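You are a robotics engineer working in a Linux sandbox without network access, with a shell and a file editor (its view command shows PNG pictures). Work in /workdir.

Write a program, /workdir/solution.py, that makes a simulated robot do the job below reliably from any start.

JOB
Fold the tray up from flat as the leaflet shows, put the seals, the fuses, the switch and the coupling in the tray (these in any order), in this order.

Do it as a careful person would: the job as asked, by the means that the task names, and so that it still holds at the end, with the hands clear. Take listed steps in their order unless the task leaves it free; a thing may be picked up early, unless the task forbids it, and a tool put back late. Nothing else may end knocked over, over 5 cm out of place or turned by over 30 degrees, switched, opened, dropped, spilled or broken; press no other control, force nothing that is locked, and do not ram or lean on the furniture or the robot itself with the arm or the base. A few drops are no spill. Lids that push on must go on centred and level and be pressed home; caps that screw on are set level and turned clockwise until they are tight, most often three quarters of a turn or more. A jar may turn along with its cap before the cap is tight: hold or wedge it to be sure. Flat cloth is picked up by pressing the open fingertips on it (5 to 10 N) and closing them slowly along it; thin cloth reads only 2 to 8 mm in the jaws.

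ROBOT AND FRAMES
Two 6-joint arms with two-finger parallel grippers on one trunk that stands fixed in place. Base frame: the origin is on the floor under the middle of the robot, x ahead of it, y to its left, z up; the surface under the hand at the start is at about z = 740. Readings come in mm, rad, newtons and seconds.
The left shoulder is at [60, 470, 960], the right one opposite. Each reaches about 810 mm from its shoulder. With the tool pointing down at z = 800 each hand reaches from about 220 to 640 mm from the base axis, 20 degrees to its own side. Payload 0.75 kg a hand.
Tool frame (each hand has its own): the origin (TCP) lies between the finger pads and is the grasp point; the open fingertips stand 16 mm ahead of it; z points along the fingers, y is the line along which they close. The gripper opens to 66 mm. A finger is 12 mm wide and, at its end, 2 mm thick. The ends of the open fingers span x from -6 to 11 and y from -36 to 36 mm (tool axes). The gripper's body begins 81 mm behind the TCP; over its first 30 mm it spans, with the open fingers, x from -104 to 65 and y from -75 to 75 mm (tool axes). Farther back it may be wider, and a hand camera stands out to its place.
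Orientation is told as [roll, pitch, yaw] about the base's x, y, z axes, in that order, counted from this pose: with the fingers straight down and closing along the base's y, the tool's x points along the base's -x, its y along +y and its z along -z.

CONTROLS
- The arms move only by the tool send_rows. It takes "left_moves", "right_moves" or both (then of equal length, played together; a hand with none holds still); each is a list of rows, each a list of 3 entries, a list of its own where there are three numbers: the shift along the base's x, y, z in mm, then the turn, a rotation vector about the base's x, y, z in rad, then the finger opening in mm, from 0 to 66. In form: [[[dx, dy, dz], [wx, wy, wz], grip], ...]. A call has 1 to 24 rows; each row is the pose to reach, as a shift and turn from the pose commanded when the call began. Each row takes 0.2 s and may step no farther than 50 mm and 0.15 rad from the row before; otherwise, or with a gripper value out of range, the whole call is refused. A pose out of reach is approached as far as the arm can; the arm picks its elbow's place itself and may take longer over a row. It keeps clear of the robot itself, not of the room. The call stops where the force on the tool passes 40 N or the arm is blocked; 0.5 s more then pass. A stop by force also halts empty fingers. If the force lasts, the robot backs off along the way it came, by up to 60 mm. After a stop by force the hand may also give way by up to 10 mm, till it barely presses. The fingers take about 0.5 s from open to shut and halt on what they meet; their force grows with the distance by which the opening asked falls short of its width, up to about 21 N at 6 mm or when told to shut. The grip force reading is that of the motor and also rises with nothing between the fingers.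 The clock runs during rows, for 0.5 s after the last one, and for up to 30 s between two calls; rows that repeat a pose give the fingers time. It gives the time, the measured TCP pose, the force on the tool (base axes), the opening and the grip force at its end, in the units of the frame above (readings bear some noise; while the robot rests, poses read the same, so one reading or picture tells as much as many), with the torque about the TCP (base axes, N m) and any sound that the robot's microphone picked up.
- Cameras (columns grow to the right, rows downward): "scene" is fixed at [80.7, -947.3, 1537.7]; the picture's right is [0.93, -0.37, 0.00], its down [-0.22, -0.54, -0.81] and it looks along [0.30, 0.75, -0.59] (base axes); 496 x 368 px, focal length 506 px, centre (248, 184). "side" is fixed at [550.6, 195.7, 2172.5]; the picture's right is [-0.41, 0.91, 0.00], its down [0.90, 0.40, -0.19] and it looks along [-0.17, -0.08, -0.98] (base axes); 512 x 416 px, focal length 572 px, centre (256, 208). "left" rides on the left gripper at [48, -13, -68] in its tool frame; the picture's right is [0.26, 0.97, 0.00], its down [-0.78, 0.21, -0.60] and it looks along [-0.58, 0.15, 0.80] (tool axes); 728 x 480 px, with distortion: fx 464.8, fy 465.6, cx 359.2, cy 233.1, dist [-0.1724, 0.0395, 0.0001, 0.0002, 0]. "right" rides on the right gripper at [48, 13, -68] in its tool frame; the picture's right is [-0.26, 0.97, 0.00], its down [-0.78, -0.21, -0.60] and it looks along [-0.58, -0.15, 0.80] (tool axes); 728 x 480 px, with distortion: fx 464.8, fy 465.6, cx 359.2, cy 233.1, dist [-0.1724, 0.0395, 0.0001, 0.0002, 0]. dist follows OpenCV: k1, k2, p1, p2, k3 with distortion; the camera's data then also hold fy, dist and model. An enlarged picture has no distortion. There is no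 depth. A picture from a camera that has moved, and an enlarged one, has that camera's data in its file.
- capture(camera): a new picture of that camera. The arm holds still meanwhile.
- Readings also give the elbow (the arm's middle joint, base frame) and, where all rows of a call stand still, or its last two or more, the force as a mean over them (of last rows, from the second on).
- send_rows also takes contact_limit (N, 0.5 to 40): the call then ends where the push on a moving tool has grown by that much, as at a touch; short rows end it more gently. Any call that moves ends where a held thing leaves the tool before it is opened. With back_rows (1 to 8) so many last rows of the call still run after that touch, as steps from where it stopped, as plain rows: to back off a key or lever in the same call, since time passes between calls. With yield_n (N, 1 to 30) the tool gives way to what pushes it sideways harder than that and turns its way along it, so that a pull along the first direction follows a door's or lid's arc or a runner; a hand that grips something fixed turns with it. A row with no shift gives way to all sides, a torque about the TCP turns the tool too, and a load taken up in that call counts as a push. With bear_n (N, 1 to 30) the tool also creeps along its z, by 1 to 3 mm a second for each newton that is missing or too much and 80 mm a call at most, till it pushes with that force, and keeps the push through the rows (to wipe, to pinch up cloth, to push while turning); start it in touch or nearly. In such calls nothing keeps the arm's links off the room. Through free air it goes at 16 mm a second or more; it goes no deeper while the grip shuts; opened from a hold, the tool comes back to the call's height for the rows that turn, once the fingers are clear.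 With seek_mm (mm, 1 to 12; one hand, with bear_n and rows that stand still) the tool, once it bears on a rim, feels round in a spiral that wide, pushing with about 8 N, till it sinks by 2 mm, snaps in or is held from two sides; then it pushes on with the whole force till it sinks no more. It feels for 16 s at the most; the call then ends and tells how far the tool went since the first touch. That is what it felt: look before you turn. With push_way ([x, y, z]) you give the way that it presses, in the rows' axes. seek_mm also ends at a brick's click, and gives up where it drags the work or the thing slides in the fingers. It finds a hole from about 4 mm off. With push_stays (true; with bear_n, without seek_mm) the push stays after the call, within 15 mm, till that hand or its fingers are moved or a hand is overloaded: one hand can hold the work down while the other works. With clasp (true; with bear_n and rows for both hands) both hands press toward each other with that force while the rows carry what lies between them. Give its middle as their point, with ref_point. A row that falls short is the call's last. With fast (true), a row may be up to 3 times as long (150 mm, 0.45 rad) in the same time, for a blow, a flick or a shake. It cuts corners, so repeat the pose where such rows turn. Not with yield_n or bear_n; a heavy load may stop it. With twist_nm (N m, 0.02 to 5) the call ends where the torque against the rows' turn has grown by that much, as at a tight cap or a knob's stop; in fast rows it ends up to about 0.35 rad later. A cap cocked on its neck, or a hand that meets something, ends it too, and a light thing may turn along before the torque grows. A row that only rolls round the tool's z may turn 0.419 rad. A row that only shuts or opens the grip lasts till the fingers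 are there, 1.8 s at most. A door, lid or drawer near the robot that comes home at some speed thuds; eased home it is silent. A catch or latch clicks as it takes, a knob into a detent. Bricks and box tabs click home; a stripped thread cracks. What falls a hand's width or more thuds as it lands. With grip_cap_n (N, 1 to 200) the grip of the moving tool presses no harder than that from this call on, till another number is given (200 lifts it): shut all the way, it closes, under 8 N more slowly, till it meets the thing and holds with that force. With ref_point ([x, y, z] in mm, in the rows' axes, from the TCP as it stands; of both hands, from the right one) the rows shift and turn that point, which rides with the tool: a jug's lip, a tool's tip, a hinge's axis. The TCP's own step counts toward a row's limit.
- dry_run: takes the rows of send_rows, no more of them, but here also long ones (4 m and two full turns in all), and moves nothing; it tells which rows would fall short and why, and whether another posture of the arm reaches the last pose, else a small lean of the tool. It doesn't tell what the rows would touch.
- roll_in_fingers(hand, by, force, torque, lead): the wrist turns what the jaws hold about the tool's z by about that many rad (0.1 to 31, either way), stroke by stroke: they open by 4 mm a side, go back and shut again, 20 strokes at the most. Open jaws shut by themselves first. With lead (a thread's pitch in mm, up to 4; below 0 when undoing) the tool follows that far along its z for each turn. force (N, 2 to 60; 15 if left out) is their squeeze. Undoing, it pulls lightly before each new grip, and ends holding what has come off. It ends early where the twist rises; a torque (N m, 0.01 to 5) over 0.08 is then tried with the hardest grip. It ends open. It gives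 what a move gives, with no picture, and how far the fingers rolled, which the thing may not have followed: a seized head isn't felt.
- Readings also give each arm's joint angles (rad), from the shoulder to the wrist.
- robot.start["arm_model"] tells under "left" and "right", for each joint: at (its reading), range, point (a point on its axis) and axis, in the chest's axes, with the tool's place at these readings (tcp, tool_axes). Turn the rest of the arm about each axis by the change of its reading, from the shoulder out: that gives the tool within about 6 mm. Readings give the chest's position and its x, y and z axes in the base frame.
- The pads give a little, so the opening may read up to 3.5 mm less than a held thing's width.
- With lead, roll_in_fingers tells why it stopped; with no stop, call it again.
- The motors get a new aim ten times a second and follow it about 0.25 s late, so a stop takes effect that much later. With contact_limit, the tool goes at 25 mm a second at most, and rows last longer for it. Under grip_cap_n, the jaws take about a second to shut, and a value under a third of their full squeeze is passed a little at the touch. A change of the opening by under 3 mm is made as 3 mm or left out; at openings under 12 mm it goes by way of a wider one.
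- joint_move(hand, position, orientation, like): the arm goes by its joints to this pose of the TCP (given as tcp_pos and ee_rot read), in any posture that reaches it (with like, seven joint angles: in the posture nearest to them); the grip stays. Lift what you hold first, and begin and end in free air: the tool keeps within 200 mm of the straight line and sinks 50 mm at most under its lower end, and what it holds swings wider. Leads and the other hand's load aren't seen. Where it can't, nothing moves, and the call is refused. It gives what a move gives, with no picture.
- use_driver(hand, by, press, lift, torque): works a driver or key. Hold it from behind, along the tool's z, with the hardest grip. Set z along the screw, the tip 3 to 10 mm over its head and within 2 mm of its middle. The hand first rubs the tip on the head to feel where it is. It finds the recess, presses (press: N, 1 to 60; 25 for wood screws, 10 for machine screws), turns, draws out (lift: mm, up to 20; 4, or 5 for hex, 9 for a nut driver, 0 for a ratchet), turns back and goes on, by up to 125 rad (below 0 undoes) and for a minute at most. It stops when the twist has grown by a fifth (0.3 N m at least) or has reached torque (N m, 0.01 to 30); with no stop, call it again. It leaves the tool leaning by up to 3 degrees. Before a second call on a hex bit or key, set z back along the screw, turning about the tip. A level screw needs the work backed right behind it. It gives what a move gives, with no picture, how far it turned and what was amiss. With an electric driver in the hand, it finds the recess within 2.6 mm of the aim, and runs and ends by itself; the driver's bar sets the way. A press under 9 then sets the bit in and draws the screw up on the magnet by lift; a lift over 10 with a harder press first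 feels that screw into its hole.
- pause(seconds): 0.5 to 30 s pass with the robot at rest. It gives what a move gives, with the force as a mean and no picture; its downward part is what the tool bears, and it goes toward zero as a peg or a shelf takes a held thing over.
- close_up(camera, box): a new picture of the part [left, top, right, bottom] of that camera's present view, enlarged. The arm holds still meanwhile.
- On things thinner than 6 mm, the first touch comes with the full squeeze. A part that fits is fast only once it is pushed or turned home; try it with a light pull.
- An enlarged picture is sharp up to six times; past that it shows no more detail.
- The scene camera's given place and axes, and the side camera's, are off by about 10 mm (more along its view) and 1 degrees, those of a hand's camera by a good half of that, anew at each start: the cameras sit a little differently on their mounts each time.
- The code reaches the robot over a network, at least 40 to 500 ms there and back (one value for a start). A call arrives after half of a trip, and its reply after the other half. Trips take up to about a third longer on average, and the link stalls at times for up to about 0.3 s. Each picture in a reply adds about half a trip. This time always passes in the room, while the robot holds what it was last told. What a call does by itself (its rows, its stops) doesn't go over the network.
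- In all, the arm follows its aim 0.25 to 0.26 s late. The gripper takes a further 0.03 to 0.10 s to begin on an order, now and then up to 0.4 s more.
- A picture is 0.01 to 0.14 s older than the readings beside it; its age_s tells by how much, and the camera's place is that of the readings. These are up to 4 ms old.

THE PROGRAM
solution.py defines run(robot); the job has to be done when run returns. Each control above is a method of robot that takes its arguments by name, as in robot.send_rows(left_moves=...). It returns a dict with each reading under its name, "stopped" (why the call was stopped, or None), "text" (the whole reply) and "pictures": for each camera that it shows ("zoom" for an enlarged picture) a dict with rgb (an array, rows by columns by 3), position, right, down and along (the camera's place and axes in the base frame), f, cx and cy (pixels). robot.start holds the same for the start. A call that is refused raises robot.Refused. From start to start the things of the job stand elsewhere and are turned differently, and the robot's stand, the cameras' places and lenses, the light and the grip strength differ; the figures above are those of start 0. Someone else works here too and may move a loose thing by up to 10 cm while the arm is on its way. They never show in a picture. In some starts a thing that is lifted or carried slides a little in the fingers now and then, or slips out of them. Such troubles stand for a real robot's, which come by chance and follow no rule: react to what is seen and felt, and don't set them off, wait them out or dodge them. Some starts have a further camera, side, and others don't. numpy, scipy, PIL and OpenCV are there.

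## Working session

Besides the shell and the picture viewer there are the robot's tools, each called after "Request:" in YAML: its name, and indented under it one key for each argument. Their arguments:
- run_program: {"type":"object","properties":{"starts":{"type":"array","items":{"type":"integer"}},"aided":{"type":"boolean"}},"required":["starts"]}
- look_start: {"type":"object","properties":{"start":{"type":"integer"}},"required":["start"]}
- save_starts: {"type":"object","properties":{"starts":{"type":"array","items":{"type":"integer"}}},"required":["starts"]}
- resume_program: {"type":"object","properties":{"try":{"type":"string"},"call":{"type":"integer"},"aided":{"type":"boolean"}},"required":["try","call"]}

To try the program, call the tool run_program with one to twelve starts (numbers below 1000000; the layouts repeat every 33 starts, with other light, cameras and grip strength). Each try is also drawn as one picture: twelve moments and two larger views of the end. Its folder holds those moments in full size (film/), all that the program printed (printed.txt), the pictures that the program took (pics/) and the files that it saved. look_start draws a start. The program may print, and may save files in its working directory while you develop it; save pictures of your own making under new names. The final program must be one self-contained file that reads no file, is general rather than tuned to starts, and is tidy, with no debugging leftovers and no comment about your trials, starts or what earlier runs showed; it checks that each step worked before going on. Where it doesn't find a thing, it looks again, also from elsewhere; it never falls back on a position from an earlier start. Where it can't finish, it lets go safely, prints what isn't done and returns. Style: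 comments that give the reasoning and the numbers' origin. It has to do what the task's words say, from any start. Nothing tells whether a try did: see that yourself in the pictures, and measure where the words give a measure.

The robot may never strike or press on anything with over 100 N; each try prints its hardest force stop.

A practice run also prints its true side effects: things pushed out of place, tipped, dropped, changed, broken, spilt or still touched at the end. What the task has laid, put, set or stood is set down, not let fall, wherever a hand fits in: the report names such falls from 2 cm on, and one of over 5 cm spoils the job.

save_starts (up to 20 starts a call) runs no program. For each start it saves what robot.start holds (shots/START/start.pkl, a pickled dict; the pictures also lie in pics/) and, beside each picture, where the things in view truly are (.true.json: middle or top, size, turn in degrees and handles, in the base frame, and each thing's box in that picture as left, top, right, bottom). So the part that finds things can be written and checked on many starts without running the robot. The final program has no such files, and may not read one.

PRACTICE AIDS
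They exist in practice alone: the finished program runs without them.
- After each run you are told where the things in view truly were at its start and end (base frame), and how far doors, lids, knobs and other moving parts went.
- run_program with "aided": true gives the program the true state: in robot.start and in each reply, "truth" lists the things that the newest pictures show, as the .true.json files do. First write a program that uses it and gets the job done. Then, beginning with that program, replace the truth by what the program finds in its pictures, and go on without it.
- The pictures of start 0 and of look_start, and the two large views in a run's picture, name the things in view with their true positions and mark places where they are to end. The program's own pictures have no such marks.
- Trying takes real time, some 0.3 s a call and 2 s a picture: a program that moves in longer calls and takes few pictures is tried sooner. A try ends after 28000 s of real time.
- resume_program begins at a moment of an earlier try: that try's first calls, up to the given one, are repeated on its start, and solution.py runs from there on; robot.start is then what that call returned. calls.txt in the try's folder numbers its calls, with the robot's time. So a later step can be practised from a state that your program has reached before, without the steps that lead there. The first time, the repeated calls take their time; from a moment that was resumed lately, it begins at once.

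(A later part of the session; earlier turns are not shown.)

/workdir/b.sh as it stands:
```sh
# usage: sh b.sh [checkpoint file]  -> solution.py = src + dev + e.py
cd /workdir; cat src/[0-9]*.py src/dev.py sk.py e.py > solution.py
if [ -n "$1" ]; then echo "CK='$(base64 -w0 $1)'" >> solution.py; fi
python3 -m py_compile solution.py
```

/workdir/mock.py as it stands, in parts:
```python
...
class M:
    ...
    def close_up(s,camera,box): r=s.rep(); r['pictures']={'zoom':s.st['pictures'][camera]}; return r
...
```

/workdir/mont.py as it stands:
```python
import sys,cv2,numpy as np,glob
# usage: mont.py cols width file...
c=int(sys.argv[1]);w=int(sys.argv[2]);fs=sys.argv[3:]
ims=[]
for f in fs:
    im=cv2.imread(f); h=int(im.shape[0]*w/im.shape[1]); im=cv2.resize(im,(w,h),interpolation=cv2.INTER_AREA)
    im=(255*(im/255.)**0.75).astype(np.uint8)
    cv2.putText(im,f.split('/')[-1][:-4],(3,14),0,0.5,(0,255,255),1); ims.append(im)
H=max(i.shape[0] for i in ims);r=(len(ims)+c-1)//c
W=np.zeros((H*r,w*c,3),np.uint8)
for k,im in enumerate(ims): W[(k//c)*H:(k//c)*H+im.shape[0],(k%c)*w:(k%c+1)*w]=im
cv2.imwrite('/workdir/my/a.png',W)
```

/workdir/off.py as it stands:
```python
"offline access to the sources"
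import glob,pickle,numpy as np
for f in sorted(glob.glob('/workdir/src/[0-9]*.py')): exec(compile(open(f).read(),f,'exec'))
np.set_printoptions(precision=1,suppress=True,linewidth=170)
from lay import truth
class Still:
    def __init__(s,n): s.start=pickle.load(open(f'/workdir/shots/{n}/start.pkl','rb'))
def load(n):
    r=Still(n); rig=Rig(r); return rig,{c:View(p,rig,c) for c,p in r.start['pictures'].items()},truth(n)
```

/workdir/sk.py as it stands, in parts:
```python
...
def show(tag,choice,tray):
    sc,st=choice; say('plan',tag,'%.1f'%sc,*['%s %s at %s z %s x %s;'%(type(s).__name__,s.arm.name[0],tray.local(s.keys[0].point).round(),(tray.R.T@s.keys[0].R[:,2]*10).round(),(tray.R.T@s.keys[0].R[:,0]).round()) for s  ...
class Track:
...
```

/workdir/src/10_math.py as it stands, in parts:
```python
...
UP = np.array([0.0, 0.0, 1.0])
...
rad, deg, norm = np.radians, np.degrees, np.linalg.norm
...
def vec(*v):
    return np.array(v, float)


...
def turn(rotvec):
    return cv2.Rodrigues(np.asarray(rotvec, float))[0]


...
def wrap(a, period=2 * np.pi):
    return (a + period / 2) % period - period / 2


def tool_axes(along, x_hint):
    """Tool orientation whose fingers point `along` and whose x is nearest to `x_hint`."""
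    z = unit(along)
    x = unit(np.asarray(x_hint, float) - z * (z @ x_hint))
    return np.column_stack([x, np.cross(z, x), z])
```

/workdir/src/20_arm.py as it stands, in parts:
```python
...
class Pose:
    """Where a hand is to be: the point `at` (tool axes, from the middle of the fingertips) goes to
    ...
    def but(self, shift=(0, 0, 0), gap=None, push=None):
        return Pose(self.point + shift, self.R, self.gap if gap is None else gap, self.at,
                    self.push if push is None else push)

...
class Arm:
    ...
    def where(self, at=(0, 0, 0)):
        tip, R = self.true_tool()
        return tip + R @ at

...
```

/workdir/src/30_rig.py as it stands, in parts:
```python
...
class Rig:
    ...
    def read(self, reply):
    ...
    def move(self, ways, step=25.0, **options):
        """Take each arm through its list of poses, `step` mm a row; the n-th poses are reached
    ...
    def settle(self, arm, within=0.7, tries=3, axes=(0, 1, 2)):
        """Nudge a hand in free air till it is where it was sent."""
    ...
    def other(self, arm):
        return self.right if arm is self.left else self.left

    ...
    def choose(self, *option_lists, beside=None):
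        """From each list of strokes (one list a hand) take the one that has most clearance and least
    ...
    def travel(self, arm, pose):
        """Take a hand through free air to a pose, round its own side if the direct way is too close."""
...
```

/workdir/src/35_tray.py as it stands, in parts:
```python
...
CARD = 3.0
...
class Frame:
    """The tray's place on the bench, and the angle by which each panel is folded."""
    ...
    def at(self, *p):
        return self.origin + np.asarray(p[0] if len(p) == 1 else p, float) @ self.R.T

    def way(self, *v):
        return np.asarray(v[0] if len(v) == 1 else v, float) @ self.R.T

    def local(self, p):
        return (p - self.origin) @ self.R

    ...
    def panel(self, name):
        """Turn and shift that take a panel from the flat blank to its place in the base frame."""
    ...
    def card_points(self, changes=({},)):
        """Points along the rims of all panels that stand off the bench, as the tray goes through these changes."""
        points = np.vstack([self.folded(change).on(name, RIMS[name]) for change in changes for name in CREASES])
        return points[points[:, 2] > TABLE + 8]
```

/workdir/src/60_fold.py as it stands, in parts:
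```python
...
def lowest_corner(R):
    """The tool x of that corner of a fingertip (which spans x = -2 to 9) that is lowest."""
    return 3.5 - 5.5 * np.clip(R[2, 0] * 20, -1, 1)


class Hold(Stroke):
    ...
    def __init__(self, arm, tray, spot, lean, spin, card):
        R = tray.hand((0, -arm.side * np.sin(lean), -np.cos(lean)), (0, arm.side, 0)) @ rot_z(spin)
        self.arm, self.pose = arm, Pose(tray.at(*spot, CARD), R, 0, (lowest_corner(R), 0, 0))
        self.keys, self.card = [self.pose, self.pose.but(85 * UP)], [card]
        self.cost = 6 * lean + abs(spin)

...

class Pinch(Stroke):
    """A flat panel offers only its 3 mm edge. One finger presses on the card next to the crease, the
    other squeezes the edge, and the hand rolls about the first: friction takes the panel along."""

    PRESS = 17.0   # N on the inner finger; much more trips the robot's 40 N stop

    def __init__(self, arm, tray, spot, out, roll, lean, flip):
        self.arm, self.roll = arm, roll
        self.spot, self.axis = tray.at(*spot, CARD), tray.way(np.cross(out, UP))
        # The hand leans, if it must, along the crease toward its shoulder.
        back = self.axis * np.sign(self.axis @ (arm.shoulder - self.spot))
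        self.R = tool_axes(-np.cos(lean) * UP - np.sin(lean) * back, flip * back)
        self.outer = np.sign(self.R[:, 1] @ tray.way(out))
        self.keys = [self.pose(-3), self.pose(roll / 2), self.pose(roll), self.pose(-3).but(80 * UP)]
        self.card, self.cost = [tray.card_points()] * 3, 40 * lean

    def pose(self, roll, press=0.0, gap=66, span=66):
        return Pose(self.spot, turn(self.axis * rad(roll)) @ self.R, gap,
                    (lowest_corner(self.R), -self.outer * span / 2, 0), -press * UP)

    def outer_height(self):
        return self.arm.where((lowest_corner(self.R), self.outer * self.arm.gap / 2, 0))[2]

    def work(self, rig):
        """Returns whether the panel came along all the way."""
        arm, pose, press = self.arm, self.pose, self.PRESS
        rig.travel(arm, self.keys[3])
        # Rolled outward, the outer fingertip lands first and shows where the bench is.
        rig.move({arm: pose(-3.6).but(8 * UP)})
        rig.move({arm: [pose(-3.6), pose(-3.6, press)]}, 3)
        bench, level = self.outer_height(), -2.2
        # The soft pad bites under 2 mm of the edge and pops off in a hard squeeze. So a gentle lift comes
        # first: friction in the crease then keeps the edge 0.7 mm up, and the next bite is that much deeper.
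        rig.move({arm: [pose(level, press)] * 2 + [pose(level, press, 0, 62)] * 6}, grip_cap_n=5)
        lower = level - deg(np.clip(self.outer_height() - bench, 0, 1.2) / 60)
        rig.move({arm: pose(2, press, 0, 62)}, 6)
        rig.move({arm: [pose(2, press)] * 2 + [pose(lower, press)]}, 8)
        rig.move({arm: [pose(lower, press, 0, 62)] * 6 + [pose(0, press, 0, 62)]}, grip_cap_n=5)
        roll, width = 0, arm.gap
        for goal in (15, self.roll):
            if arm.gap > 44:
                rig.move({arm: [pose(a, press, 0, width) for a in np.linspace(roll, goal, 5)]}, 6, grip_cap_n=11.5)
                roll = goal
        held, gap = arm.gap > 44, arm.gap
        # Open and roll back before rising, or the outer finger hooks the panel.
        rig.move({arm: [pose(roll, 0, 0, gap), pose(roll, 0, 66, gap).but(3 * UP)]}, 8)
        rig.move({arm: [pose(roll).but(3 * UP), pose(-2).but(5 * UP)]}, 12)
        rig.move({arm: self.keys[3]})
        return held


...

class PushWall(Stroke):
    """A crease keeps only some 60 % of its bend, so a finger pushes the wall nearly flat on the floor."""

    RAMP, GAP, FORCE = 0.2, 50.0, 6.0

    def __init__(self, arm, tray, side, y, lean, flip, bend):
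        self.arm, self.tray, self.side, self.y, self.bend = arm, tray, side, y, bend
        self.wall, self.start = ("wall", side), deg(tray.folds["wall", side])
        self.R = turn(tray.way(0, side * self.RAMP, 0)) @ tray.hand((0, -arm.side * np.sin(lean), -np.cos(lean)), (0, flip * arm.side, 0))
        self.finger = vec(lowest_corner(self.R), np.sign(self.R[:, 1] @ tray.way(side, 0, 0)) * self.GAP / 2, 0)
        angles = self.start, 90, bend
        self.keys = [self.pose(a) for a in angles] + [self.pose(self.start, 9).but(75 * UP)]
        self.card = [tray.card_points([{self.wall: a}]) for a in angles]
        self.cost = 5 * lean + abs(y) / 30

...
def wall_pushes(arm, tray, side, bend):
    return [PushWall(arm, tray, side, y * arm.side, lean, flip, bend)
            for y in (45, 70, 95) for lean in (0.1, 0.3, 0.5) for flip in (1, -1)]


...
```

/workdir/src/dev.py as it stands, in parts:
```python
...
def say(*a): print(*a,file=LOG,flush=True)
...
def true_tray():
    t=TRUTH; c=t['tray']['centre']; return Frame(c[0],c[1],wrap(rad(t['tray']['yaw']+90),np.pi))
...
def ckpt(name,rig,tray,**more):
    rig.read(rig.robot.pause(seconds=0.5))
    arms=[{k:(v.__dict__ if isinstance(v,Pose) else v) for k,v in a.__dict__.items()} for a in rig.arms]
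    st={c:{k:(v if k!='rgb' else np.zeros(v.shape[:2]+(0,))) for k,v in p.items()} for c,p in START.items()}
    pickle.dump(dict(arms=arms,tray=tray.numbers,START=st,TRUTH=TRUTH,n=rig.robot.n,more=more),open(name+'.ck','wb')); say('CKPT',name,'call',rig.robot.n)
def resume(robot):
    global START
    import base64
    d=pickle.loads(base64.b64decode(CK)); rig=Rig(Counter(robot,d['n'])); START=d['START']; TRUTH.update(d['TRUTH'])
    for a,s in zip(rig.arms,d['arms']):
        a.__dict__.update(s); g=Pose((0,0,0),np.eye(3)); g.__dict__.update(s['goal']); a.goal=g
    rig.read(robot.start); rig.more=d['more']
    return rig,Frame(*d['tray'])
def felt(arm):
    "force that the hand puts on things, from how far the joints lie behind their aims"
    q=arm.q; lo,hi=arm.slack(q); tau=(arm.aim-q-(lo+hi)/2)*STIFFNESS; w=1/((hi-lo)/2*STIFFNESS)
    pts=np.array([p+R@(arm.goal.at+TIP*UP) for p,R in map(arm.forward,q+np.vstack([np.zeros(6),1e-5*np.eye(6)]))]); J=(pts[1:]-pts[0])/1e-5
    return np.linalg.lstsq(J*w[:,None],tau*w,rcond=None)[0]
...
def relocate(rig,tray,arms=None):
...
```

```bash
cd /workdir; cat sk.py e.py lay.py; ls runs; cat runs/029*/log.txt; ls runs/029*/ runs/029*/pics | head -60; nproc; free -g; python3 -c "import mujoco" 
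```

```text
def true_folds(tray):
    f={}
    for s,a in((1,'back'),(-1,'front')):
        f['wall',s]=TRUTH.get(f'tray {a} wall',{}).get('now',0)
        for e,b in((1,'left'),(-1,'right')):
            f['ear',s,e]=TRUTH.get(f'tray {b} {a} ear',{}).get('now',0)
            for k,n in(('outer','outer wall'),('top','wall top'),('inner','inner wall')): f[k,e]=TRUTH.get(f'tray {b} {n}',{}).get('now',0)
    return tray.folded(f)
def clr(rig,arm,poses,tag=''):
    o=[a for a in rig.arms if a is not arm][0]; ob=arm_balls(o,o.goal_q,o.goal.gap); m=[]
    for p in poses:
        q=arm.joints_for(p)
        if q is None: say('UNREACHABLE',tag,p.tip); continue
        b=arm_balls(arm,q,p.gap); c,r=b
        m.append([ball_gap(b,ob),(c[6:,2]-r[6:]).min()-TABLE,(np.hypot(np.maximum(c[:,0]-182,0),np.maximum(c[:,2]-835,0))-r).min(),norm(c[15]-arm.shoulder)*-1,q[4]*100])
    say('   clr',tag,'other/table/deck/reach/q4',np.min(m,0))

def show(tag,choice,tray):
    sc,st=choice; say('plan',tag,'%.1f'%sc,*['%s %s at %s z %s x %s;'%(type(s).__name__,s.arm.name[0],tray.local(s.keys[0].point).round(),(tray.R.T@s.keys[0].R[:,2]*10).round(),(tray.R.T@s.keys[0].R[:,0]).round()) for s in st or []]); return st
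class Track:
    "tray from truth, in the arms' gauge"
    def __init__(s,rig,tray): s.rig=rig; s.off=tray.numbers-true_tray().numbers
    def __call__(s,tag=''):
        away={a:rest_pose(a) for a in s.rig.arms if not a.goal.push.any() and a.goal.point[2]<900}
        for a,p in away.items(): s.rig.travel(a,p)
        t=true_tray(); angles(s.rig,t,tag,'side',250); return true_folds(Frame(*true_tray().numbers+s.off))
def run(robot):
    rig,tray=resume(robot); L,R=rig.arms; now=Track(rig,tray); tray=now('start')
    for k in range(3):
        p,=show('pinch',rig.choose(wall_pinches(L,tray,1),beside=R),tray); ok=p.work(rig); tray=now('pinched %s'%ok)
        if ok: break
    if 'MOCK' in globals(): tray=tray.folded({('wall',1):25})
    rig.travel(L,rest_pose(L))
    for side in (1,-1):
        w,h=show('push',rig.choose(wall_pushes(L,tray,side,160),holds(R,tray,-12*side,(30,60,90),[{('wall',side):a} for a in(90,125,160)])),tray)
        h.press(rig); tell(rig,R,tray,'hold'); say('reached',w.work(rig)); h.lift(rig); tray=now('wall')
        tray=tray.folded({('wall',side):88})
    for a in rig.arms: rig.travel(a,rest_pose(a))
    tray=now('walls'); ckpt('walls',rig,tray)
    if 'MOCK' in globals(): tray=tray.folded({('wall',1):88,('wall',-1):88})
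    w,h=show('ear',rig.choose(ear_pushes(L,tray,1,160),holds(R,tray,0,(0,30,60),[{}])),tray); h.press(rig)
    for side,bend in((1,140),(1,165),(-1,175)):
        w,=show('ear',rig.choose(ear_pushes(L,tray,side,bend),beside=R),tray); w.work(rig); rig.travel(L,rest_pose(L)); tray=now('ear %d'%bend)
import json,glob,numpy as np,pickle
def truth(s):
    T={}
    for f in glob.glob(f'/workdir/shots/{s}/pics/*.true.json'):
        for t in json.load(open(f))['things']: T[t['name']]=t
    return T
if __name__=='__main__':
  names=set()
  for s in range(33):
    T=truth(s); names|=set(T)
    st=pickle.load(open(f'shots/{s}/start.pkl','rb'))
    f=lambda n:('%4d %4d %4d'%(*T[n]['centre'][:2],(T[n]['yaw']+(90 if n=='tray' else 0)+90)%180-90) if n in T else ' '*14)
    print('%2d'%s,'S' if 'side' in st['pictures'] else '-',' | '.join(f(n) for n in('tray','seals','switch','fuses','coupling')))
  print([n for n in names if not n.startswith('tray')])
003_start7
004_start28
005_start28
006_start26
007_start13
007_start7
008_start28
009_start28
010_start28
011_start28
012_start28
013_start28
014_start28
015_start28
016_start28
017_start28
018_start28
019_start1
019_start26
019_start5
020_start1
021_start1
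022_start1
023_start1
024_start1
025_start1
026_start1
027_start1
028_start1
029_start1
   ## start t225 [370.0, 58.0, 741.0] -103.0 0 fw=30.9
plan pinch 20.0 Pinch l at [59. 90.  3.] z [ -1.  -0. -10.] x [-0.  1. -0.];
   ## pinched False t256 [364.0, 56.0, 741.0] -101.0 0 fw=30.7
plan pinch 20.0 Pinch l at [59. 90.  3.] z [ -1.   0. -10.] x [0. 1. 0.];
   ## pinched False t286 [362.0, 55.0, 741.0] -100.0 0 fw=30.6
plan pinch 20.0 Pinch l at [59. 90.  3.] z [ -1.   0. -10.] x [-0.  1.  0.];
   ## pinched False t315 [356.0, 53.0, 741.0] -98.0 0 fw=30.5 lbe=1.2
plan push 14.8 PushWall l at [119.  95.   0.] z [ -2.  -1. -10.] x [ 0. -1.  0.]; Hold r at [-12. -90.   3.] z [ -0.   2. -10.] x [ 0. -1. -0.];
   hold r at [-12.7 -92.3   3.3] want [-12. -90.   3.] felt [ -0.6  -0.8 -21.9] F [ 1.8  2.  29. ] gap 0.0  
reached 164.26611423471846
   ## wall t354 [355.0, 53.0, 741.0] -98.0 0 fw=30.5 lbe=1.2
plan push 14.8 PushWall l at [-113.   95.   27.] z [  2.  -1. -10.] x [-0. -1.  0.]; Hold r at [ 12. -90.   3.] z [ -0.   2. -10.] x [ 0. -1. -0.];
   hold r at [ 11.2 -91.5   3.6] want [ 12. -90.   3.] felt [  0.7   1.9 -26.1] F [-3.9 -5.9 23.8] gap 0.0  
reached 163.95031968861238
   ## wall t391 [380.0, 49.0, 741.0] -110.0 0 fw=40.3 rbe=1.1 row=0.8
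   ## walls t394 [380.0, 49.0, 741.0] -110.0 0 fw=40.3 rbe=1.1 row=0.8
CKPT walls call 207
plan ear -inf
runs/029_start1/:
calls.txt
film
film.png
log.txt
pics
printed.txt
solution.py
walls.ck

runs/029_start1/pics:
165_zoom.json
165_zoom.png
180_zoom.json
180_zoom.png
195_zoom.json
195_zoom.png
210_zoom.json
210_zoom.png
228_zoom.json
228_zoom.png
245_zoom.json
245_zoom.png
248_zoom.json
248_zoom.png
2
               total        used        free      shared  buff/cache   available
Mem:               3           0           3           0           0           3
Swap:              0           0           0
```

View /workdir/start0/pics/000_scene.png

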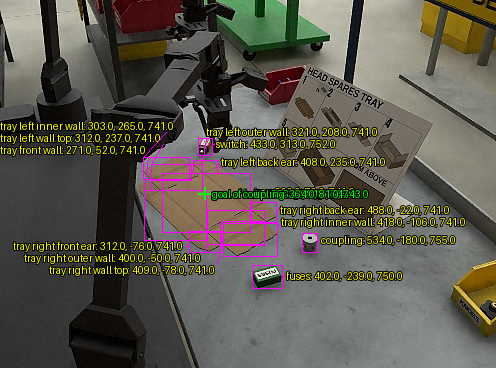

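```bash
cd /workdir; python3 -c "import mujoco; print(mujoco.__version__)"; python3 -m pip list 2>/dev/null | head -60; cat runs/029*/calls.txt | sed -n 128,170p | cut -c1-260
```

```text
3.10.0
128 216.9 s capture
129 218.7 s send_rows
130 219.9 s pause
131 223.1 s send_rows
132 225.4 s send_rows
133 225.7 s close_up
134 230.4 s send_rows
135 231.8 s send_rows
136 233.3 s send_rows
137 236.2 s send_rows
138 237.5 s send_rows
139 239.3 s send_rows
140 241.4 s send_rows
141 245.1 s send_rows
142 247.2 s send_rows
143 249.7 s send_rows
144 251.3 s send_rows
145 255.8 s send_rows
146 256.1 s close_up
147 260.6 s send_rows
148 262.0 s send_rows
149 263.5 s send_rows
150 266.4 s send_rows
151 267.8 s send_rows
152 269.6 s send_rows
153 272.2 s send_rows
154 275.6 s send_rows
155 277.6 s send_rows
156 280.0 s send_rows
157 281.6 s send_rows
158 285.9 s send_rows
159 286.2 s close_up
160 290.6 s send_rows
161 292.0 s send_rows
162 293.6 s send_rows
163 296.4 s send_rows
164 297.8 s send_rows
165 299.7 s send_rows
166 301.8 s send_rows
167 305.2 s send_rows
168 307.1 s send_rows
169 309.4 s send_rows
170 311.0 s send_rows
```

View /workdir/runs/029_start1/film.png

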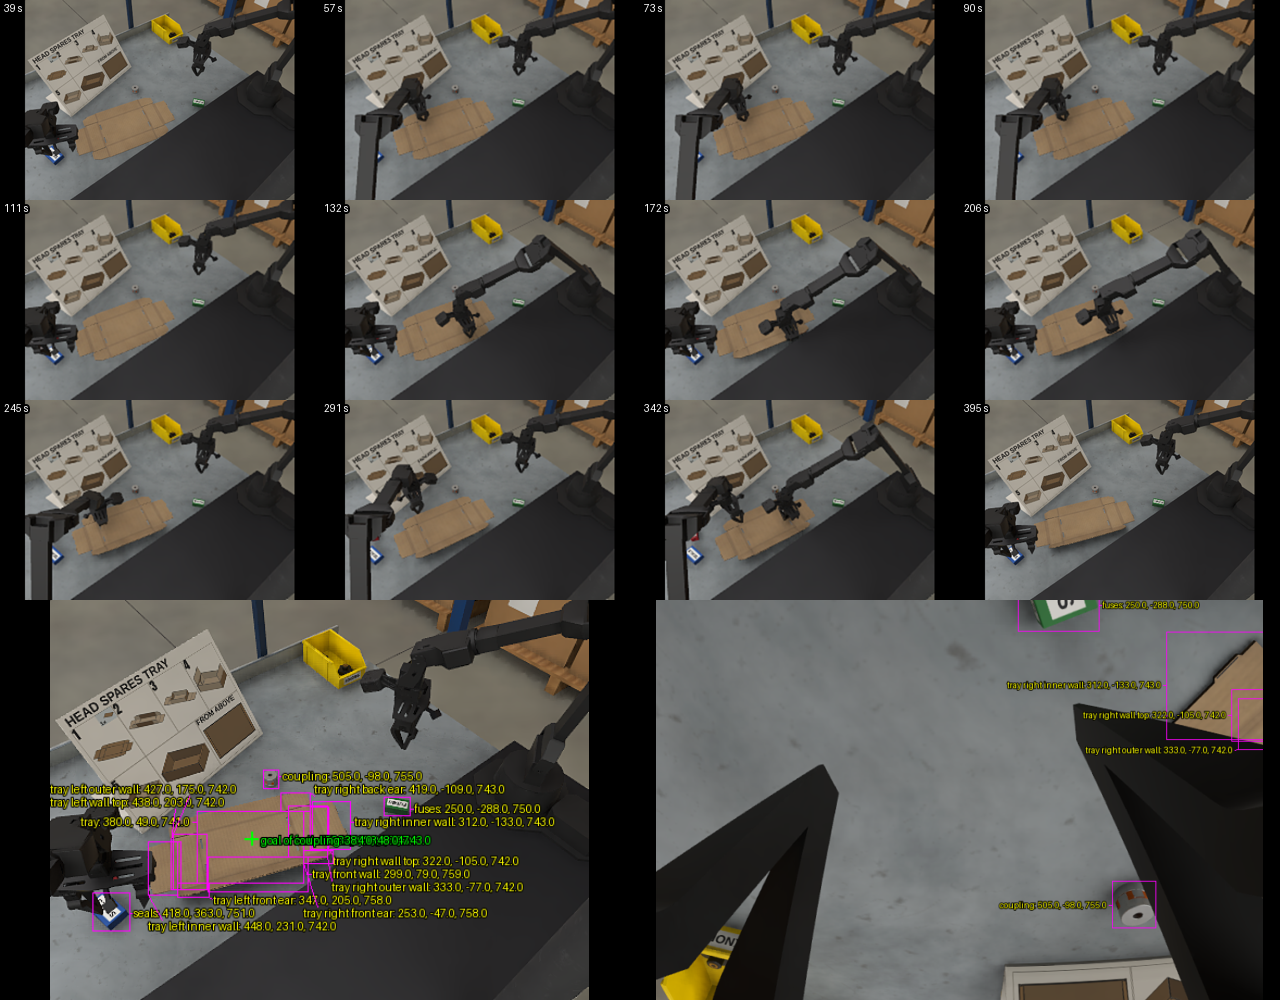

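```bash
cd /workdir
python3 - <<'E'
import re
s=open('src/60_fold.py').read()
a=s.index('class Pinch(Stroke):'); b=s.index('class PushWall(Stroke):')
s=s[:a]+'''class Pinch(Stroke):
    """A flat panel offers only its 3 mm edge. One finger presses on the card next to the crease, the
    other squeezes the edge, and the hand rolls about the first: friction takes the panel along."""

    PRESS = 17.0   # N on the inner finger; much more trips the robot's 40 N stop

    def __init__(self, arm, tray, spot, out, width, squeezes, roll, lean, flip):
        self.arm, self.width, self.squeezes, self.roll = arm, width, squeezes, roll
        self.spot, self.axis = tray.at(*spot, CARD), tray.way(np.cross(out, UP))
        # The hand leans, if it must, along the crease toward its shoulder.
        back = self.axis * np.sign(self.axis @ (arm.shoulder - self.spot))
        self.R = tool_axes(-np.cos(lean) * UP - np.sin(lean) * back, flip * back)
        self.outer = np.sign(self.R[:, 1] @ tray.way(out))
        self.keys = [self.pose(-3), self.pose(roll / 2), self.pose(roll), self.pose(-3).but(80 * UP)]
        self.card, self.cost = [tray.card_points()] * 3, 40 * lean

    def pose(self, roll, press=0.0, gap=66, span=66):
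        return Pose(self.spot, turn(self.axis * rad(roll)) @ self.R, gap,
                    (lowest_corner(self.R), -self.outer * span / 2, 0), -press * UP)

    def work(self, rig):
        """Returns whether the panel came along all the way."""
        arm, pose, press, width = self.arm, self.pose, self.PRESS, self.width
        rig.travel(arm, self.keys[3])
        rig.move({arm: pose(-2.2).but(8 * UP)})
        rig.settle(arm, 1.0, axes=(0, 1))
        # Rolled 2.2 degrees outward, the outer fingertip hangs just over the bench.
        rig.move({arm: [pose(-2.2), pose(-2.2, press)]}, 3)
        # The soft pad bites under 2 mm of the edge and pops off in a sudden squeeze, so this grows by steps.
        rig.move({arm: [pose(-2.2, press, 0, width)] * 6 + [pose(0, press, 0, width)]}, grip_cap_n=5)
        say('    closed', arm.gap)
        for squeeze in self.squeezes:
            rig.move({arm: [pose(0, press, 0, width)] * 3}, grip_cap_n=squeeze)
            say('    squeeze', squeeze, arm.gap)
        roll = 0
        for goal in np.linspace(0, self.roll, 4)[1:]:
            if arm.gap > width - 16:
                rig.move({arm: [pose(a, press, 0, width) for a in np.linspace(roll, goal, 4)]}, 6)
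                roll = goal
                say('    rolled', goal, arm.gap)
        held, gap = arm.gap > width - 16, arm.gap
        # Open and roll back before rising, or the outer finger hooks the panel.
        rig.move({arm: [pose(roll, 0, 0, gap), pose(roll, 0, 66, gap).but(3 * UP)]}, 8)
        rig.move({arm: [pose(roll).but(3 * UP), pose(-2).but(5 * UP)]}, 12)
        rig.move({arm: self.keys[3]})
        return held


def pinches(arm, tray, *how):
    return [Pinch(arm, tray, *how, lean, flip) for lean in (0, 0.15, 0.3) for flip in (1, -1)]


def ear_pinches(arm, tray, side, end):
    return pinches(arm, tray, (88 * side, 105 * end), vec(0, end, 0), 62.5, (), 42)


def wall_pinches(arm, tray, side, end):
    return pinches(arm, tray, (57 * side, 115 * end), vec(side, 0, 0), 59.5, (8, 11.5), 48)


'''+s[b:]
s=s.replace("self.cost = 5 * lean + abs(y) / 30","self.cost = 5 * lean + abs(y) / 4").replace("for y in (45, 70, 95) for lean in (0.1, 0.3, 0.5)","for y in (0, 20, 45) for lean in (0.1, 0.3, 0.5, 0.65)")
s=s.replace("self.cost = 6 * lean + abs(spin)","self.cost = 6 * lean + abs(spin) + abs(spot[1]) / 4")
open('src/60_fold.py','w').write(s)
E
cat > e.py <<'E'
def run(robot):
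    rig,tray=resume(robot); L,R=rig.arms; now=Track(rig,tray); tray=now('start')
    for side,arm in ((1,L),(-1,R)):
        for f in (ear_pinches,wall_pinches):
            p,=show('pinch',rig.choose(f(arm,tray,side,arm.side),beside=rig.other(arm)),tray); ok=p.work(rig); tray=now('pinched %s'%ok)
    ckpt('pinched',rig,tray)
E
sh b.sh runs/020_start1/cal.ck; python3 mock.py 1; cat /tmp/mk/log.txt
```

```text
   ## start t2 [364.0, 57.0, 741.0] -104.0 0 
plan pinch 8.0 Pinch l at [ 88. 105.   3.] z [  3.  -0. -10.] x [1. 0. 0.];
    closed 58
    rolled 14.0 0.0
   ## pinched False t29 [364.0, 57.0, 741.0] -104.0 0 
plan pinch 20.0 Pinch l at [ 57. 115.   3.] z [ -1.  -0. -10.] x [ 0.  1. -0.];
    closed 58
    squeeze 8 58
    squeeze 11.5 0.0
   ## pinched False t54 [364.0, 57.0, 741.0] -104.0 0 
plan pinch -infTraceback (most recent call last):
  File "/workdir/mock.py", line 39, in <module>
    m=M(); G['run'](m); print('mock ok: calls',m.n,'t %.0f'%m.t)
           ~~~~~~~~^^^
  File "/workdir/solution.py", line 902, in run
    p,=show('pinch',rig.choose(f(arm,tray,side,arm.side),beside=rig.other(arm)),tray); ok=p.work(rig); tray=now('pinched %s'%ok)
    ^^
TypeError: cannot unpack non-iterable NoneType object
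```

```bash
cd /workdir; cat p1.py; sed -i 's/for lean in (0, 0.15, 0.3) for flip in (1, -1)\]/for lean in (0, 0.15, -0.15, 0.3, -0.3) for flip in (1, -1)]/; s/\[tray.card_points()\] \* 3, 40 \* lean/[tray.card_points()] * 3, 40 * abs(lean)/' src/60_fold.py
cat > p1.py <<'E'
from off import *
def tt(T): c=T['tray']; return Frame(*c['centre'][:2],wrap(rad(c['yaw']+90),np.pi))
def row(rig,tray):
    o=''
    for arm in rig.arms:
      for side in(1,-1):
        o+=' | '+' '.join('%4.0f'%max(-9,rig.choose(f(arm,tray,side,arm.side))[0]) for f in(ear_pinches,wall_pinches))
    return o
if __name__=='__main__':
  for n in range(33):
    rig,V,T=load(n); tray=tt(T); print('%2d'%n,'%4d %4d %3d'%tuple(tray.numbers*(1,1,57.3)),row(rig,tray))
  for x in(350,370,390,410,430): print(x,row(rig,Frame(x,0,0)))
E
python3 p1.py
```

```text
from off import *
rig,V,T=load(0)
for n in range(33):
    T=truth(n); c=T['tray']['centre']; tray=Frame(c[0],c[1],wrap(rad(T['tray']['yaw']+90),np.pi)); out=[]
    for side in(-1,1):
        sc,st=rig.choose(*[wall_pinches(a,tray,side) for a in rig.arms])
        out.append('%5.1f %-28s'%(sc,' '.join('%d/%.2f/%+d'%(tray.local(s.spot)[1],s.cost/15,np.sign(s.R[:,0]@(s.arm.shoulder-s.spot)*0+s.R[1,0]*s.arm.side)) for s in st or [])))
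    print('%2d'%n,c[:2],'%4.0f'%deg(tray.yaw),*out)
 0  360   79  17  |   20   20 |    8   -9 |   -9   -9 |    8   -9
 1  364   57 -14  |    8   20 |   20   20 |   -9   20 |   -9   -9
 2  399   35 -40  |   -9   -9 |   20   -9 |   -9   20 |   -9   13
 3  451  -90 -16  |   -9   -9 |   -9   -9 |   -1   20 |   20   20
 4  385   -5  34  |   -9   20 |   -9    1 |   -9   -9 |   20   -9
 5  411  -79   0  |   -9   -6 |   -9   -4 |    5   20 |   20   20
 6  406 -120 -25  |   -9   -9 |   -5   -9 |   20   20 |   20   20
 7  509   64  -7  |   -9   -9 |   20   -9 |   -9   -9 |   -9   -9
 8  437   -8 -20  |   -9   -9 |   20   -9 |   -9   20 |   -6   20
 9  426  129 -19  |    8   10 |   20   18 |   -9    1 |   -9   -3
10  418 -101  -3  |   -9   -9 |   -9   -9 |    8   20 |   20   20
11  339    9 -31  |   -1   -9 |   20    6 |    8   20 |   -9   -9
12  332   80 -17  |   17   14 |   18   20 |   -9   20 |   -9   -9
13  477   62   6  |   -9   13 |   20   12 |   -9   -9 |   -9   -9
14  451  -55   9  |   -9    2 |   -9    1 |   -9   -9 |   20    2
15  455   96  -9  |   -3   10 |   20   11 |   -9   -9 |   -9   -9
16  460  -21   5  |   -9    1 |   -4    1 |   -9   -9 |   19   -3
17  455  -51  -9  |   -9   -9 |    0   -9 |   -9   20 |   20   19
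18  378  -71   4  |   -9   12 |   -9    9 |    8   20 |   20   20
19  339  -47  18  |   -9   20 |   -9   -9 |    8   20 |   20   20
20  378  -35 -35  |   -9   -9 |   20   -9 |   14   20 |   -3   -8
21  401  -96 -31  |   -9   -9 |    8   -9 |   20   20 |   12   15
22  473   38   4  |   -9    7 |   16    7 |   -9   -9 |   -3   -9
23  406  -23  28  |   -9   20 |   -9   20 |   -9   -9 |   20   -9
24  411  -25 -18  |   -9   -9 |   20   -9 |   -9   20 |   16   20
25  398   55 -16  |    1   15 |   20   15 |   -9   20 |   -9   15
26  431   26  -5  |   -9    8 |   20    8 |   -9    8 |   -1    8
27  374  -93  18  |   -9   17 |   -9    0 |   11   14 |   20   20
28  336    2  -3  |   -1   20 |    8   -9 |   -2   20 |    8   -9
29  284   45 -14  |   19   20 |   -9   -9 |   -6   13 |   -9   -9
30  350   -1  24  |    0   20 |   -7   -9 |   -9    5 |   20    7
31  467 -146  28  |   -9   -9 |   -9   -9 |    4   -9 |   20   -9
32  363   12 -18  |   -6   13 |   20   13 |   -9   20 |   -1   -9
350  |   -5   20 |   14    2 |   -5   20 |   14    2
370  |   -9   20 |   20   19 |   -9   20 |   20   19
390  |   -9   20 |   20   19 |   -9   20 |   20   19
410  |   -9   15 |   19   14 |   -9   15 |   19   14
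430  |   -9    9 |   15    8 |   -9    9 |   15    8
```

```bash
cd /workdir; sed -i 's/for lean in (0, 0.15, -0.15, 0.3, -0.3) for flip/for lean in (0, 0.15, -0.15, 0.3, -0.3, 0.45) for flip/; s/\[tray.card_points()\] \* 3, 40 \* abs(lean)/[tray.card_points()] * 3, 20 * abs(lean)/; s/62.5, (), 42)/62.5, (), 32)/' src/60_fold.py; python3 p1.py
cat > e.py <<'E'
def run(robot):
    rig,tray=resume(robot); L,R=rig.arms; now=Track(rig,tray); tray=now('start')
    for side,arm in ((1,L),(-1,L)):
        for f in (ear_pinches,wall_pinches):
            p,=show('pinch',rig.choose(f(arm,tray,side,arm.side),beside=rig.other(arm)),tray); ok=p.work(rig); tray=now('pinched %s'%ok)
    ckpt('pinched',rig,tray)
E
sh b.sh runs/020_start1/cal.ck; python3 mock.py 1; grep plan /tmp/mk/log.txt
```

```text
 0  360   79  17  |   20   20 |   14   -9 |   -9   -9 |   20   -1
 1  364   57 -14  |   17   20 |   20   20 |   -3   20 |    8   -9
 2  399   35 -40  |   11   -9 |   20   -9 |    2   20 |   -3   15
 3  451  -90 -16  |   -9   -9 |   12   -9 |   15   20 |   20   20
 4  385   -5  34  |   17   20 |   12    5 |    6   -9 |   20   -9
 5  411  -79   0  |   -9    0 |   10    8 |   17   20 |   20   20
 6  406 -120 -25  |   -9   -9 |   14   -9 |   20   20 |   20   20
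 7  509   64  -7  |   -9   -9 |   20   -9 |   -9   -9 |   -9   -9
 8  437   -8 -20  |   -9   -9 |   20   -9 |    3   20 |   20   20
 9  426  129 -19  |   17   13 |   20   18 |   -9   11 |   -9   10
10  418 -101  -3  |   -9   -9 |    4   -9 |   18   20 |   20   20
11  339    9 -31  |   12   -1 |   20    6 |   20   20 |   -9   -9
12  332   80 -17  |   20   17 |   20   20 |   -9   20 |   -9   -9
13  477   62   6  |    6   16 |   20   15 |   -9   -9 |   11   -9
14  451  -55   9  |   -9    8 |    3   11 |   10   -9 |   20    9
15  455   96  -9  |   13   10 |   20   12 |   -9   -0 |   -9    2
16  460  -21   5  |   -9    7 |   16   11 |   -3   -9 |   20    6
17  455  -51  -9  |   -9   -9 |   15   -9 |   10   20 |   20   19
18  378  -71   4  |   -9   15 |   11   12 |   19   20 |   20   20
19  339  -47  18  |    7   20 |    4   -9 |   17   20 |   20   20
20  378  -35 -35  |   -9   -9 |   20   -9 |   20   20 |    8   -2
21  401  -96 -31  |   -9   -9 |   17   -9 |   20   20 |   15   17
22  473   38   4  |    0   10 |   20   13 |   -9   -9 |   14   -9
23  406  -23  28  |    0   20 |    9   20 |    8   -9 |   20   -9
24  411  -25 -18  |   -9   -9 |   20   -9 |   13   20 |   20   20
25  398   55 -16  |   14   15 |   20   15 |   -9   20 |    4   16
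26  431   26  -5  |    8   11 |   20   13 |   -9   14 |   18   14
27  374  -93  18  |   -9   17 |   -9    0 |   17   17 |   20   20
28  336    2  -3  |   14   20 |   14   -9 |   15   20 |   14   -9
29  284   45 -14  |   20   20 |    7   -9 |   17   14 |   -9   -9
30  350   -1  24  |   20   20 |    2   -9 |   11    5 |   20   10
31  467 -146  28  |   -9    8 |   -9    4 |   14   -9 |   20   -9
32  363   12 -18  |   12   13 |   20   14 |   13   20 |   14   -9
350  |   14   20 |   17    2 |   14   20 |   17    2
370  |   11   20 |   20   19 |   11   20 |   20   19
390  |   11   20 |   20   19 |   11   20 |   20   19
410  |    6   17 |   20   17 |    6   17 |   20   17
430  |    0   12 |   20   14 |    0   12 |   20   14
mock ok: calls 53 t 93
plan pinch 17.0 Pinch l at [ 88. 105.   3.] z [  1.  -1. -10.] x [1. 0. 0.];
plan pinch 20.0 Pinch l at [ 57. 115.   3.] z [ -1.  -0. -10.] x [ 0.  1. -0.];
plan pinch 20.0 Pinch l at [-88. 105.   3.] z [  0.  -1. -10.] x [-1. -0. -0.];
plan pinch 20.0 Pinch l at [-57. 115.   3.] z [  1.   0. -10.] x [0. 1. 0.];
```

Request:
resume_program:
  try: "020_start1"
  call: 25
  aided: true

```text
start 1: the program ran to its end; ended at 154 s after 56 calls; force stops 0; side effects: none; picture: runs/030_start1/film.png
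truly, at the start (base frame, mm): tray middle [364.0, 57.0, 741.0], turned -104.0 degrees; seals middle [418.0, 363.0, 751.0], turned 13.0 degrees; tray inside top [368.0, 56.0, 743.0], turned -104.0 degrees; fuses middle [250.0, -288.0, 750.0], turned 38.0 degrees; switch middle [518.0, 319.0, 752.0], turned -18.0 degrees; coupling middle [505.0, -98.0, 755.0], turned 72.0 degrees; tray right outer wall middle [330.0, -74.0, 741.0], turned to 0.0 degrees (shut 90.0, open 0.0); tray right wall top middle [323.0, -103.0, 741.0], turned to 0.0 degrees (shut 90.0, open 0.0); tray right inner wall middle [316.0, -132.0, 741.0], turned to 0.0 degrees (shut 90.0, open 0.0); tray right back ear middle [420.0, -96.0, 741.0], turned to 0.0 degrees (shut 90.0, open 0.0); tray right front ear middle [242.0, -51.0, 741.0], turned to 0.0 degrees (shut 90.0, open 0.0); tray back wall middle [454.0, 34.0, 741.0], turned to 0.0 degrees (shut 90.0, open 0.0); tray left front ear middle [308.0, 210.0, 741.0], turned to 0.0 degrees (shut 90.0, open 0.0); tray front wall middle [273.0, 80.0, 741.0], turned to 0.0 degrees (shut 90.0, open 0.0); tray left wall top middle [404.0, 216.0, 741.0], turned to 0.0 degrees (shut 90.0, open 0.0); tray left outer wall middle [397.0, 187.0, 741.0], turned to 0.0 degrees (shut 90.0, open 0.0)
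truly, at the end (base frame, mm): tray middle [375.0, 52.0, 742.0], turned -99.0 degrees; seals middle [418.0, 363.0, 751.0], turned 13.0 degrees; tray inside top [379.0, 51.0, 743.0], turned -99.0 degrees; fuses middle [250.0, -288.0, 750.0], turned 38.0 degrees; switch middle [518.0, 319.0, 752.0], turned -18.0 degrees; coupling middle [505.0, -98.0, 755.0], turned 72.0 degrees; tray left front ear middle [306.0, 199.0, 748.0], turned to 13.3 degrees (shut 90.0, open 0.0); tray left inner wall middle [407.0, 243.0, 742.0], turned to 0.0 degrees (shut 90.0, open 0.0); tray left wall top middle [402.0, 214.0, 742.0], turned to 0.1 degrees (shut 90.0, open 0.0); tray left outer wall middle [397.0, 185.0, 742.0], turned to -0.0 degrees (shut 90.0, open 0.0); tray right inner wall middle [343.0, -140.0, 741.0], turned to 0.0 degrees (shut 90.0, open 0.0); tray right wall top middle [348.0, -111.0, 741.0], turned to 0.0 degrees (shut 90.0, open 0.0); tray left back ear middle [487.0, 168.0, 748.0], turned to 13.0 degrees (shut 90.0, open 0.0); tray right outer wall middle [353.0, -81.0, 742.0], turned to -0.0 degrees (shut 90.0, open 0.0); tray front wall middle [283.0, 67.0, 742.0], turned to 0.1 degrees (shut 90.0, open 0.0); tray right front ear middle [262.0, -66.0, 742.0], turned to -0.0 degrees (shut 90.0, open 0.0)
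truly, parts that move: tray right outer wall turns from 90 (shut) to 0 (open) degrees: 0 at the start, 0 to 0 on the way, -0 at the end; tray right wall top turns from 90 (shut) to 0 (open) degrees: 0 at the start, 0 to 0 on the way, 0 at the end; tray right inner wall turns from 90 (shut) to 0 (open) degrees: 0 at the start, 0 to 0 on the way, 0 at the end; tray right back ear turns from 90 (shut) to 0 (open) degrees: 0 at the start, 0 to 0 on the way, -0 at the end; tray right front ear turns from 90 (shut) to 0 (open) degrees: 0 at the start, 0 to 0 on the way, -0 at the end; tray back wall turns from 90 (shut) to 0 (open) degrees: 0 at the start, 0 to 3 on the way, 0.5 at the end; tray left front ear turns from 90 (shut) to 0 (open) degrees: 0 at the start, 0 to 34.8 on the way, 13.3 at the end; tray front wall turns from 90 (shut) to 0 (open) degrees: 0 at the start, 0 to 2.8 on the way, 0.1 at the end
```

```bash
cd /workdir; cat runs/030*/log.txt; python3 mont.py 3 420 runs/030*/pics/*zoom.png
```

```text
   ## start t43 [364.0, 57.0, 741.0] -104.0 0 
plan pinch 17.0 Pinch l at [ 88. 105.   3.] z [  1.  -1. -10.] x [1. 0. 0.];
    closed 59.5
    rolled 10.666666666666666 59.2
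    rolled 21.333333333333332 59.1
    rolled 32.0 59.1
   ## pinched True t75 [363.0, 56.0, 742.0] -104.0 0 lbe=11.5
plan pinch 20.0 Pinch l at [ 57. 115.   3.] z [ -1.  -0. -10.] x [ 0.  1. -0.];
    closed 60.1
    squeeze 8 60.3
    squeeze 11.5 60.0
    rolled 16.0 30.0
   ## pinched False t102 [359.0, 55.0, 742.0] -102.0 0 lbe=13.2
plan pinch 20.0 Pinch l at [-88. 105.   3.] z [ -0.  -1. -10.] x [-1.  0.  0.];
    closed 63.4
    rolled 10.666666666666666 63.0
    rolled 21.333333333333332 62.5
    rolled 32.0 61.9
   ## pinched True t128 [359.0, 54.0, 742.0] -102.0 0 lbe=13.2 lfe=12.1
plan pinch 20.0 Pinch l at [-57. 115.   3.] z [  1.  -0. -10.] x [ 0.  1. -0.];
    closed 58.8
    squeeze 8 58.8
    squeeze 11.5 58.6
    rolled 16.0 30.4
   ## pinched False t153 [375.0, 52.0, 742.0] -99.0 0 lbe=13.0 lfe=13.3
CKPT pinched call 81
```

View /workdir/my/a.png

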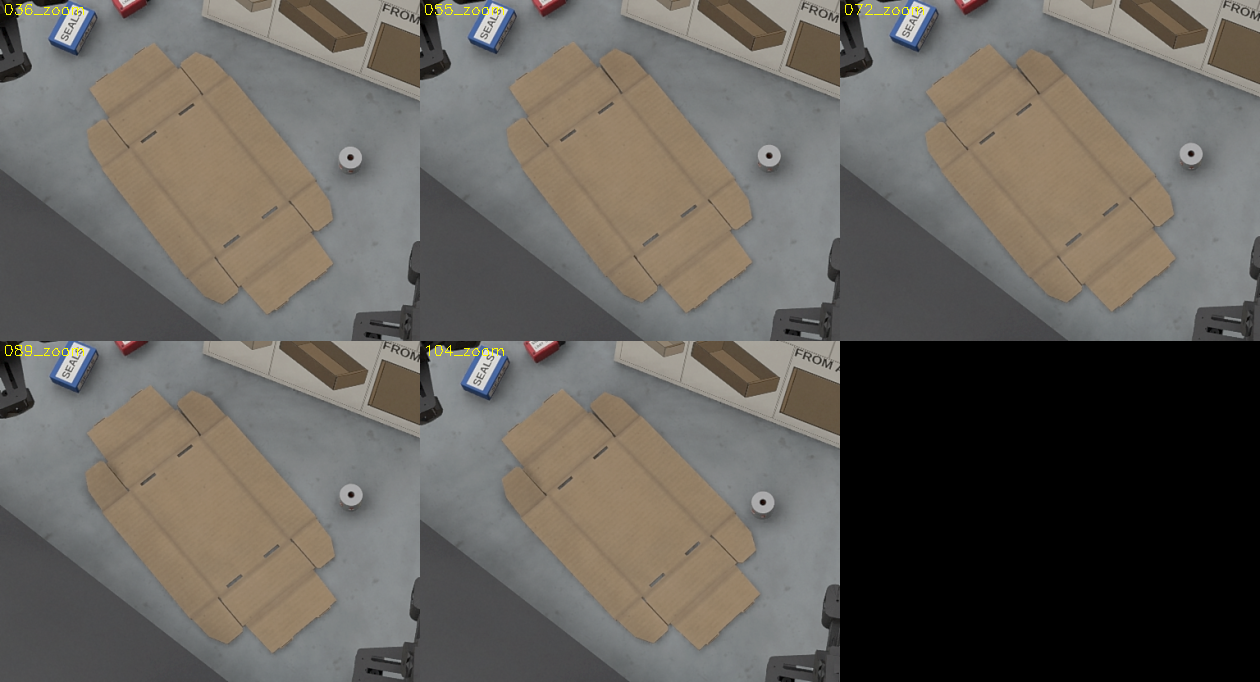

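```bash
cd /workdir; cat >> sk.py <<'E'
def tips(p,tray):
    a=p.arm; f=lambda s:tray.local(a.where((lowest_corner(p.R),s*p.outer*a.gap/2,0)))
    return 'gap %.1f in %s out %s felt %s'%(a.gap,f(-1),f(1),tray.R.T@felt(a))
def peek(rig,arm,box=(200,100,500,300)):
    r=rig.robot.close_up(camera=arm.name,box=list(box))
    return ' '.join('%s=%.1f'%(''.join(w[0] for w in v['name'].split()[1:]),v['now']) for v in sorted(r['truth'],key=lambda v:v['name']) if 'now' in v and abs(v['now'])>.3)+' @%s'%[v['centre'] for v in r['truth'] if v['name']=='tray']
E
cat > e.py <<'E'
def run(robot):
    rig,tray=resume(robot); L,R=rig.arms; now=Track(rig,tray)
    # gauge offset as at calibration
    tray=relocate(rig,Frame(*true_tray().numbers+(tray.numbers-true_tray().numbers)),[L]); now=Track(rig,tray); tray=now('start')
    for side,caps in ((1,(8,11.5)),(-1,(8,))):
        p,=show('pinch',rig.choose(wall_pinches(L,tray,side,1),beside=R),tray)
        arm,pose,press,width=L,p.pose,17,59.5
        rig.travel(arm,p.keys[3]); rig.move({arm:pose(-2.2).but(8*UP)}); rig.settle(arm,1,axes=(0,1))
        rig.move({arm:[pose(-2.2),pose(-2.2,press)]},3); say('down',tips(p,tray))
        rig.move({arm:[pose(-2.2,press,0,width)]*6+[pose(0,press,0,width)]},grip_cap_n=5); say('closed',tips(p,tray))
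        for c in caps: rig.move({arm:[pose(0,press,0,width)]*3},grip_cap_n=c); say('cap',c,tips(p,tray))
        for roll in (2,4,6,8,10,13,16,20,25,30,40):
            rig.move({arm:pose(roll,press,0,width)},6); say(roll,tips(p,tray),peek(rig,arm,(100,60,660,430)))
            if arm.gap<44: break
        gap=arm.gap
        rig.move({arm:[pose(roll,0,0,gap),pose(roll,0,66,gap).but(3*UP)]},8); rig.move({arm:[pose(roll).but(3*UP),pose(-2).but(5*UP)]},12); rig.move({arm:p.keys[3]})
        tray=now('after')
E
sh b.sh runs/030_start1/pinched.ck; python3 mock.py 1 2>&1 | tail -3
```

```text
mock ok: calls 34 t 54
```

Request:
resume_program:
  try: "030_start1"
  call: 81
  aided: true

```text
start 1: the program ran to its end; ended at 227 s after 50 calls; force stops 0; side effects: none; picture: runs/031_start1/film.png
truly, at the start (base frame, mm): tray middle [364.0, 57.0, 741.0], turned -104.0 degrees; seals middle [418.0, 363.0, 751.0], turned 13.0 degrees; tray inside top [368.0, 56.0, 743.0], turned -104.0 degrees; fuses middle [250.0, -288.0, 750.0], turned 38.0 degrees; switch middle [518.0, 319.0, 752.0], turned -18.0 degrees; coupling middle [505.0, -98.0, 755.0], turned 72.0 degrees; tray right outer wall middle [330.0, -74.0, 741.0], turned to 0.0 degrees (shut 90.0, open 0.0); tray right wall top middle [323.0, -103.0, 741.0], turned to 0.0 degrees (shut 90.0, open 0.0); tray right inner wall middle [316.0, -132.0, 741.0], turned to 0.0 degrees (shut 90.0, open 0.0); tray right back ear middle [420.0, -96.0, 741.0], turned to 0.0 degrees (shut 90.0, open 0.0); tray right front ear middle [242.0, -51.0, 741.0], turned to 0.0 degrees (shut 90.0, open 0.0); tray back wall middle [454.0, 34.0, 741.0], turned to 0.0 degrees (shut 90.0, open 0.0);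 tray left front ear middle [308.0, 210.0, 741.0], turned to 0.0 degrees (shut 90.0, open 0.0); tray front wall middle [273.0, 80.0, 741.0], turned to 0.0 degrees (shut 90.0, open 0.0); tray left wall top middle [404.0, 216.0, 741.0], turned to 0.0 degrees (shut 90.0, open 0.0); tray left outer wall middle [397.0, 187.0, 741.0], turned to 0.0 degrees (shut 90.0, open 0.0)
truly, at the end (base frame, mm): tray middle [372.0, 47.0, 742.0], turned -100.0 degrees; seals middle [418.0, 363.0, 751.0], turned 13.0 degrees; tray inside top [376.0, 46.0, 743.0], turned -100.0 degrees; fuses middle [250.0, -288.0, 750.0], turned 38.0 degrees; switch middle [518.0, 319.0, 752.0], turned -18.0 degrees; coupling middle [505.0, -98.0, 755.0], turned 72.0 degrees; tray left front ear middle [304.0, 194.0, 747.0], turned to 9.8 degrees (shut 90.0, open 0.0); tray left inner wall middle [405.0, 238.0, 742.0], turned to 0.0 degrees (shut 90.0, open 0.0); tray left wall top middle [400.0, 209.0, 742.0], turned to 0.1 degrees (shut 90.0, open 0.0); tray left outer wall middle [395.0, 180.0, 742.0], turned to 0.1 degrees (shut 90.0, open 0.0); tray right inner wall middle [340.0, -145.0, 742.0], turned to 0.0 degrees (shut 90.0, open 0.0); tray right wall top middle [344.0, -116.0, 741.0], turned to 0.0 degrees (shut 90.0, open 0.0); tray left back ear middle [485.0, 163.0, 748.0], turned to 12.7 degrees (shut 90.0, open 0.0); tray right outer wall middle [349.0, -86.0, 742.0], turned to -0.0 degrees (shut 90.0, open 0.0); tray right front ear middle [259.0, -70.0, 742.0], turned to 0.0 degrees (shut 90.0, open 0.0); tray front wall middle [280.0, 62.0, 742.0], turned to 0.0 degrees (shut 90.0, open 0.0)
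truly, parts that move: tray right outer wall turns from 90 (shut) to 0 (open) degrees: 0 at the start, 0 to 0 on the way, -0 at the end; tray right wall top turns from 90 (shut) to 0 (open) degrees: 0 at the start, 0 to 0 on the way, 0 at the end; tray right inner wall turns from 90 (shut) to 0 (open) degrees: 0 at the start, 0 to 0 on the way, 0 at the end; tray right back ear turns from 90 (shut) to 0 (open) degrees: 0 at the start, 0 to 0 on the way, -0 at the end; tray right front ear turns from 90 (shut) to 0 (open) degrees: 0 at the start, 0 to 0 on the way, 0 at the end; tray back wall turns from 90 (shut) to 0 (open) degrees: 0 at the start, 0 to 11.6 on the way, 0.1 at the end; tray left front ear turns from 90 (shut) to 0 (open) degrees: 0 at the start, 0 to 34.8 on the way, 9.8 at the end; tray front wall turns from 90 (shut) to 0 (open) degrees: 0 at the start, 0 to 7.2 on the way, 0 at the end
```

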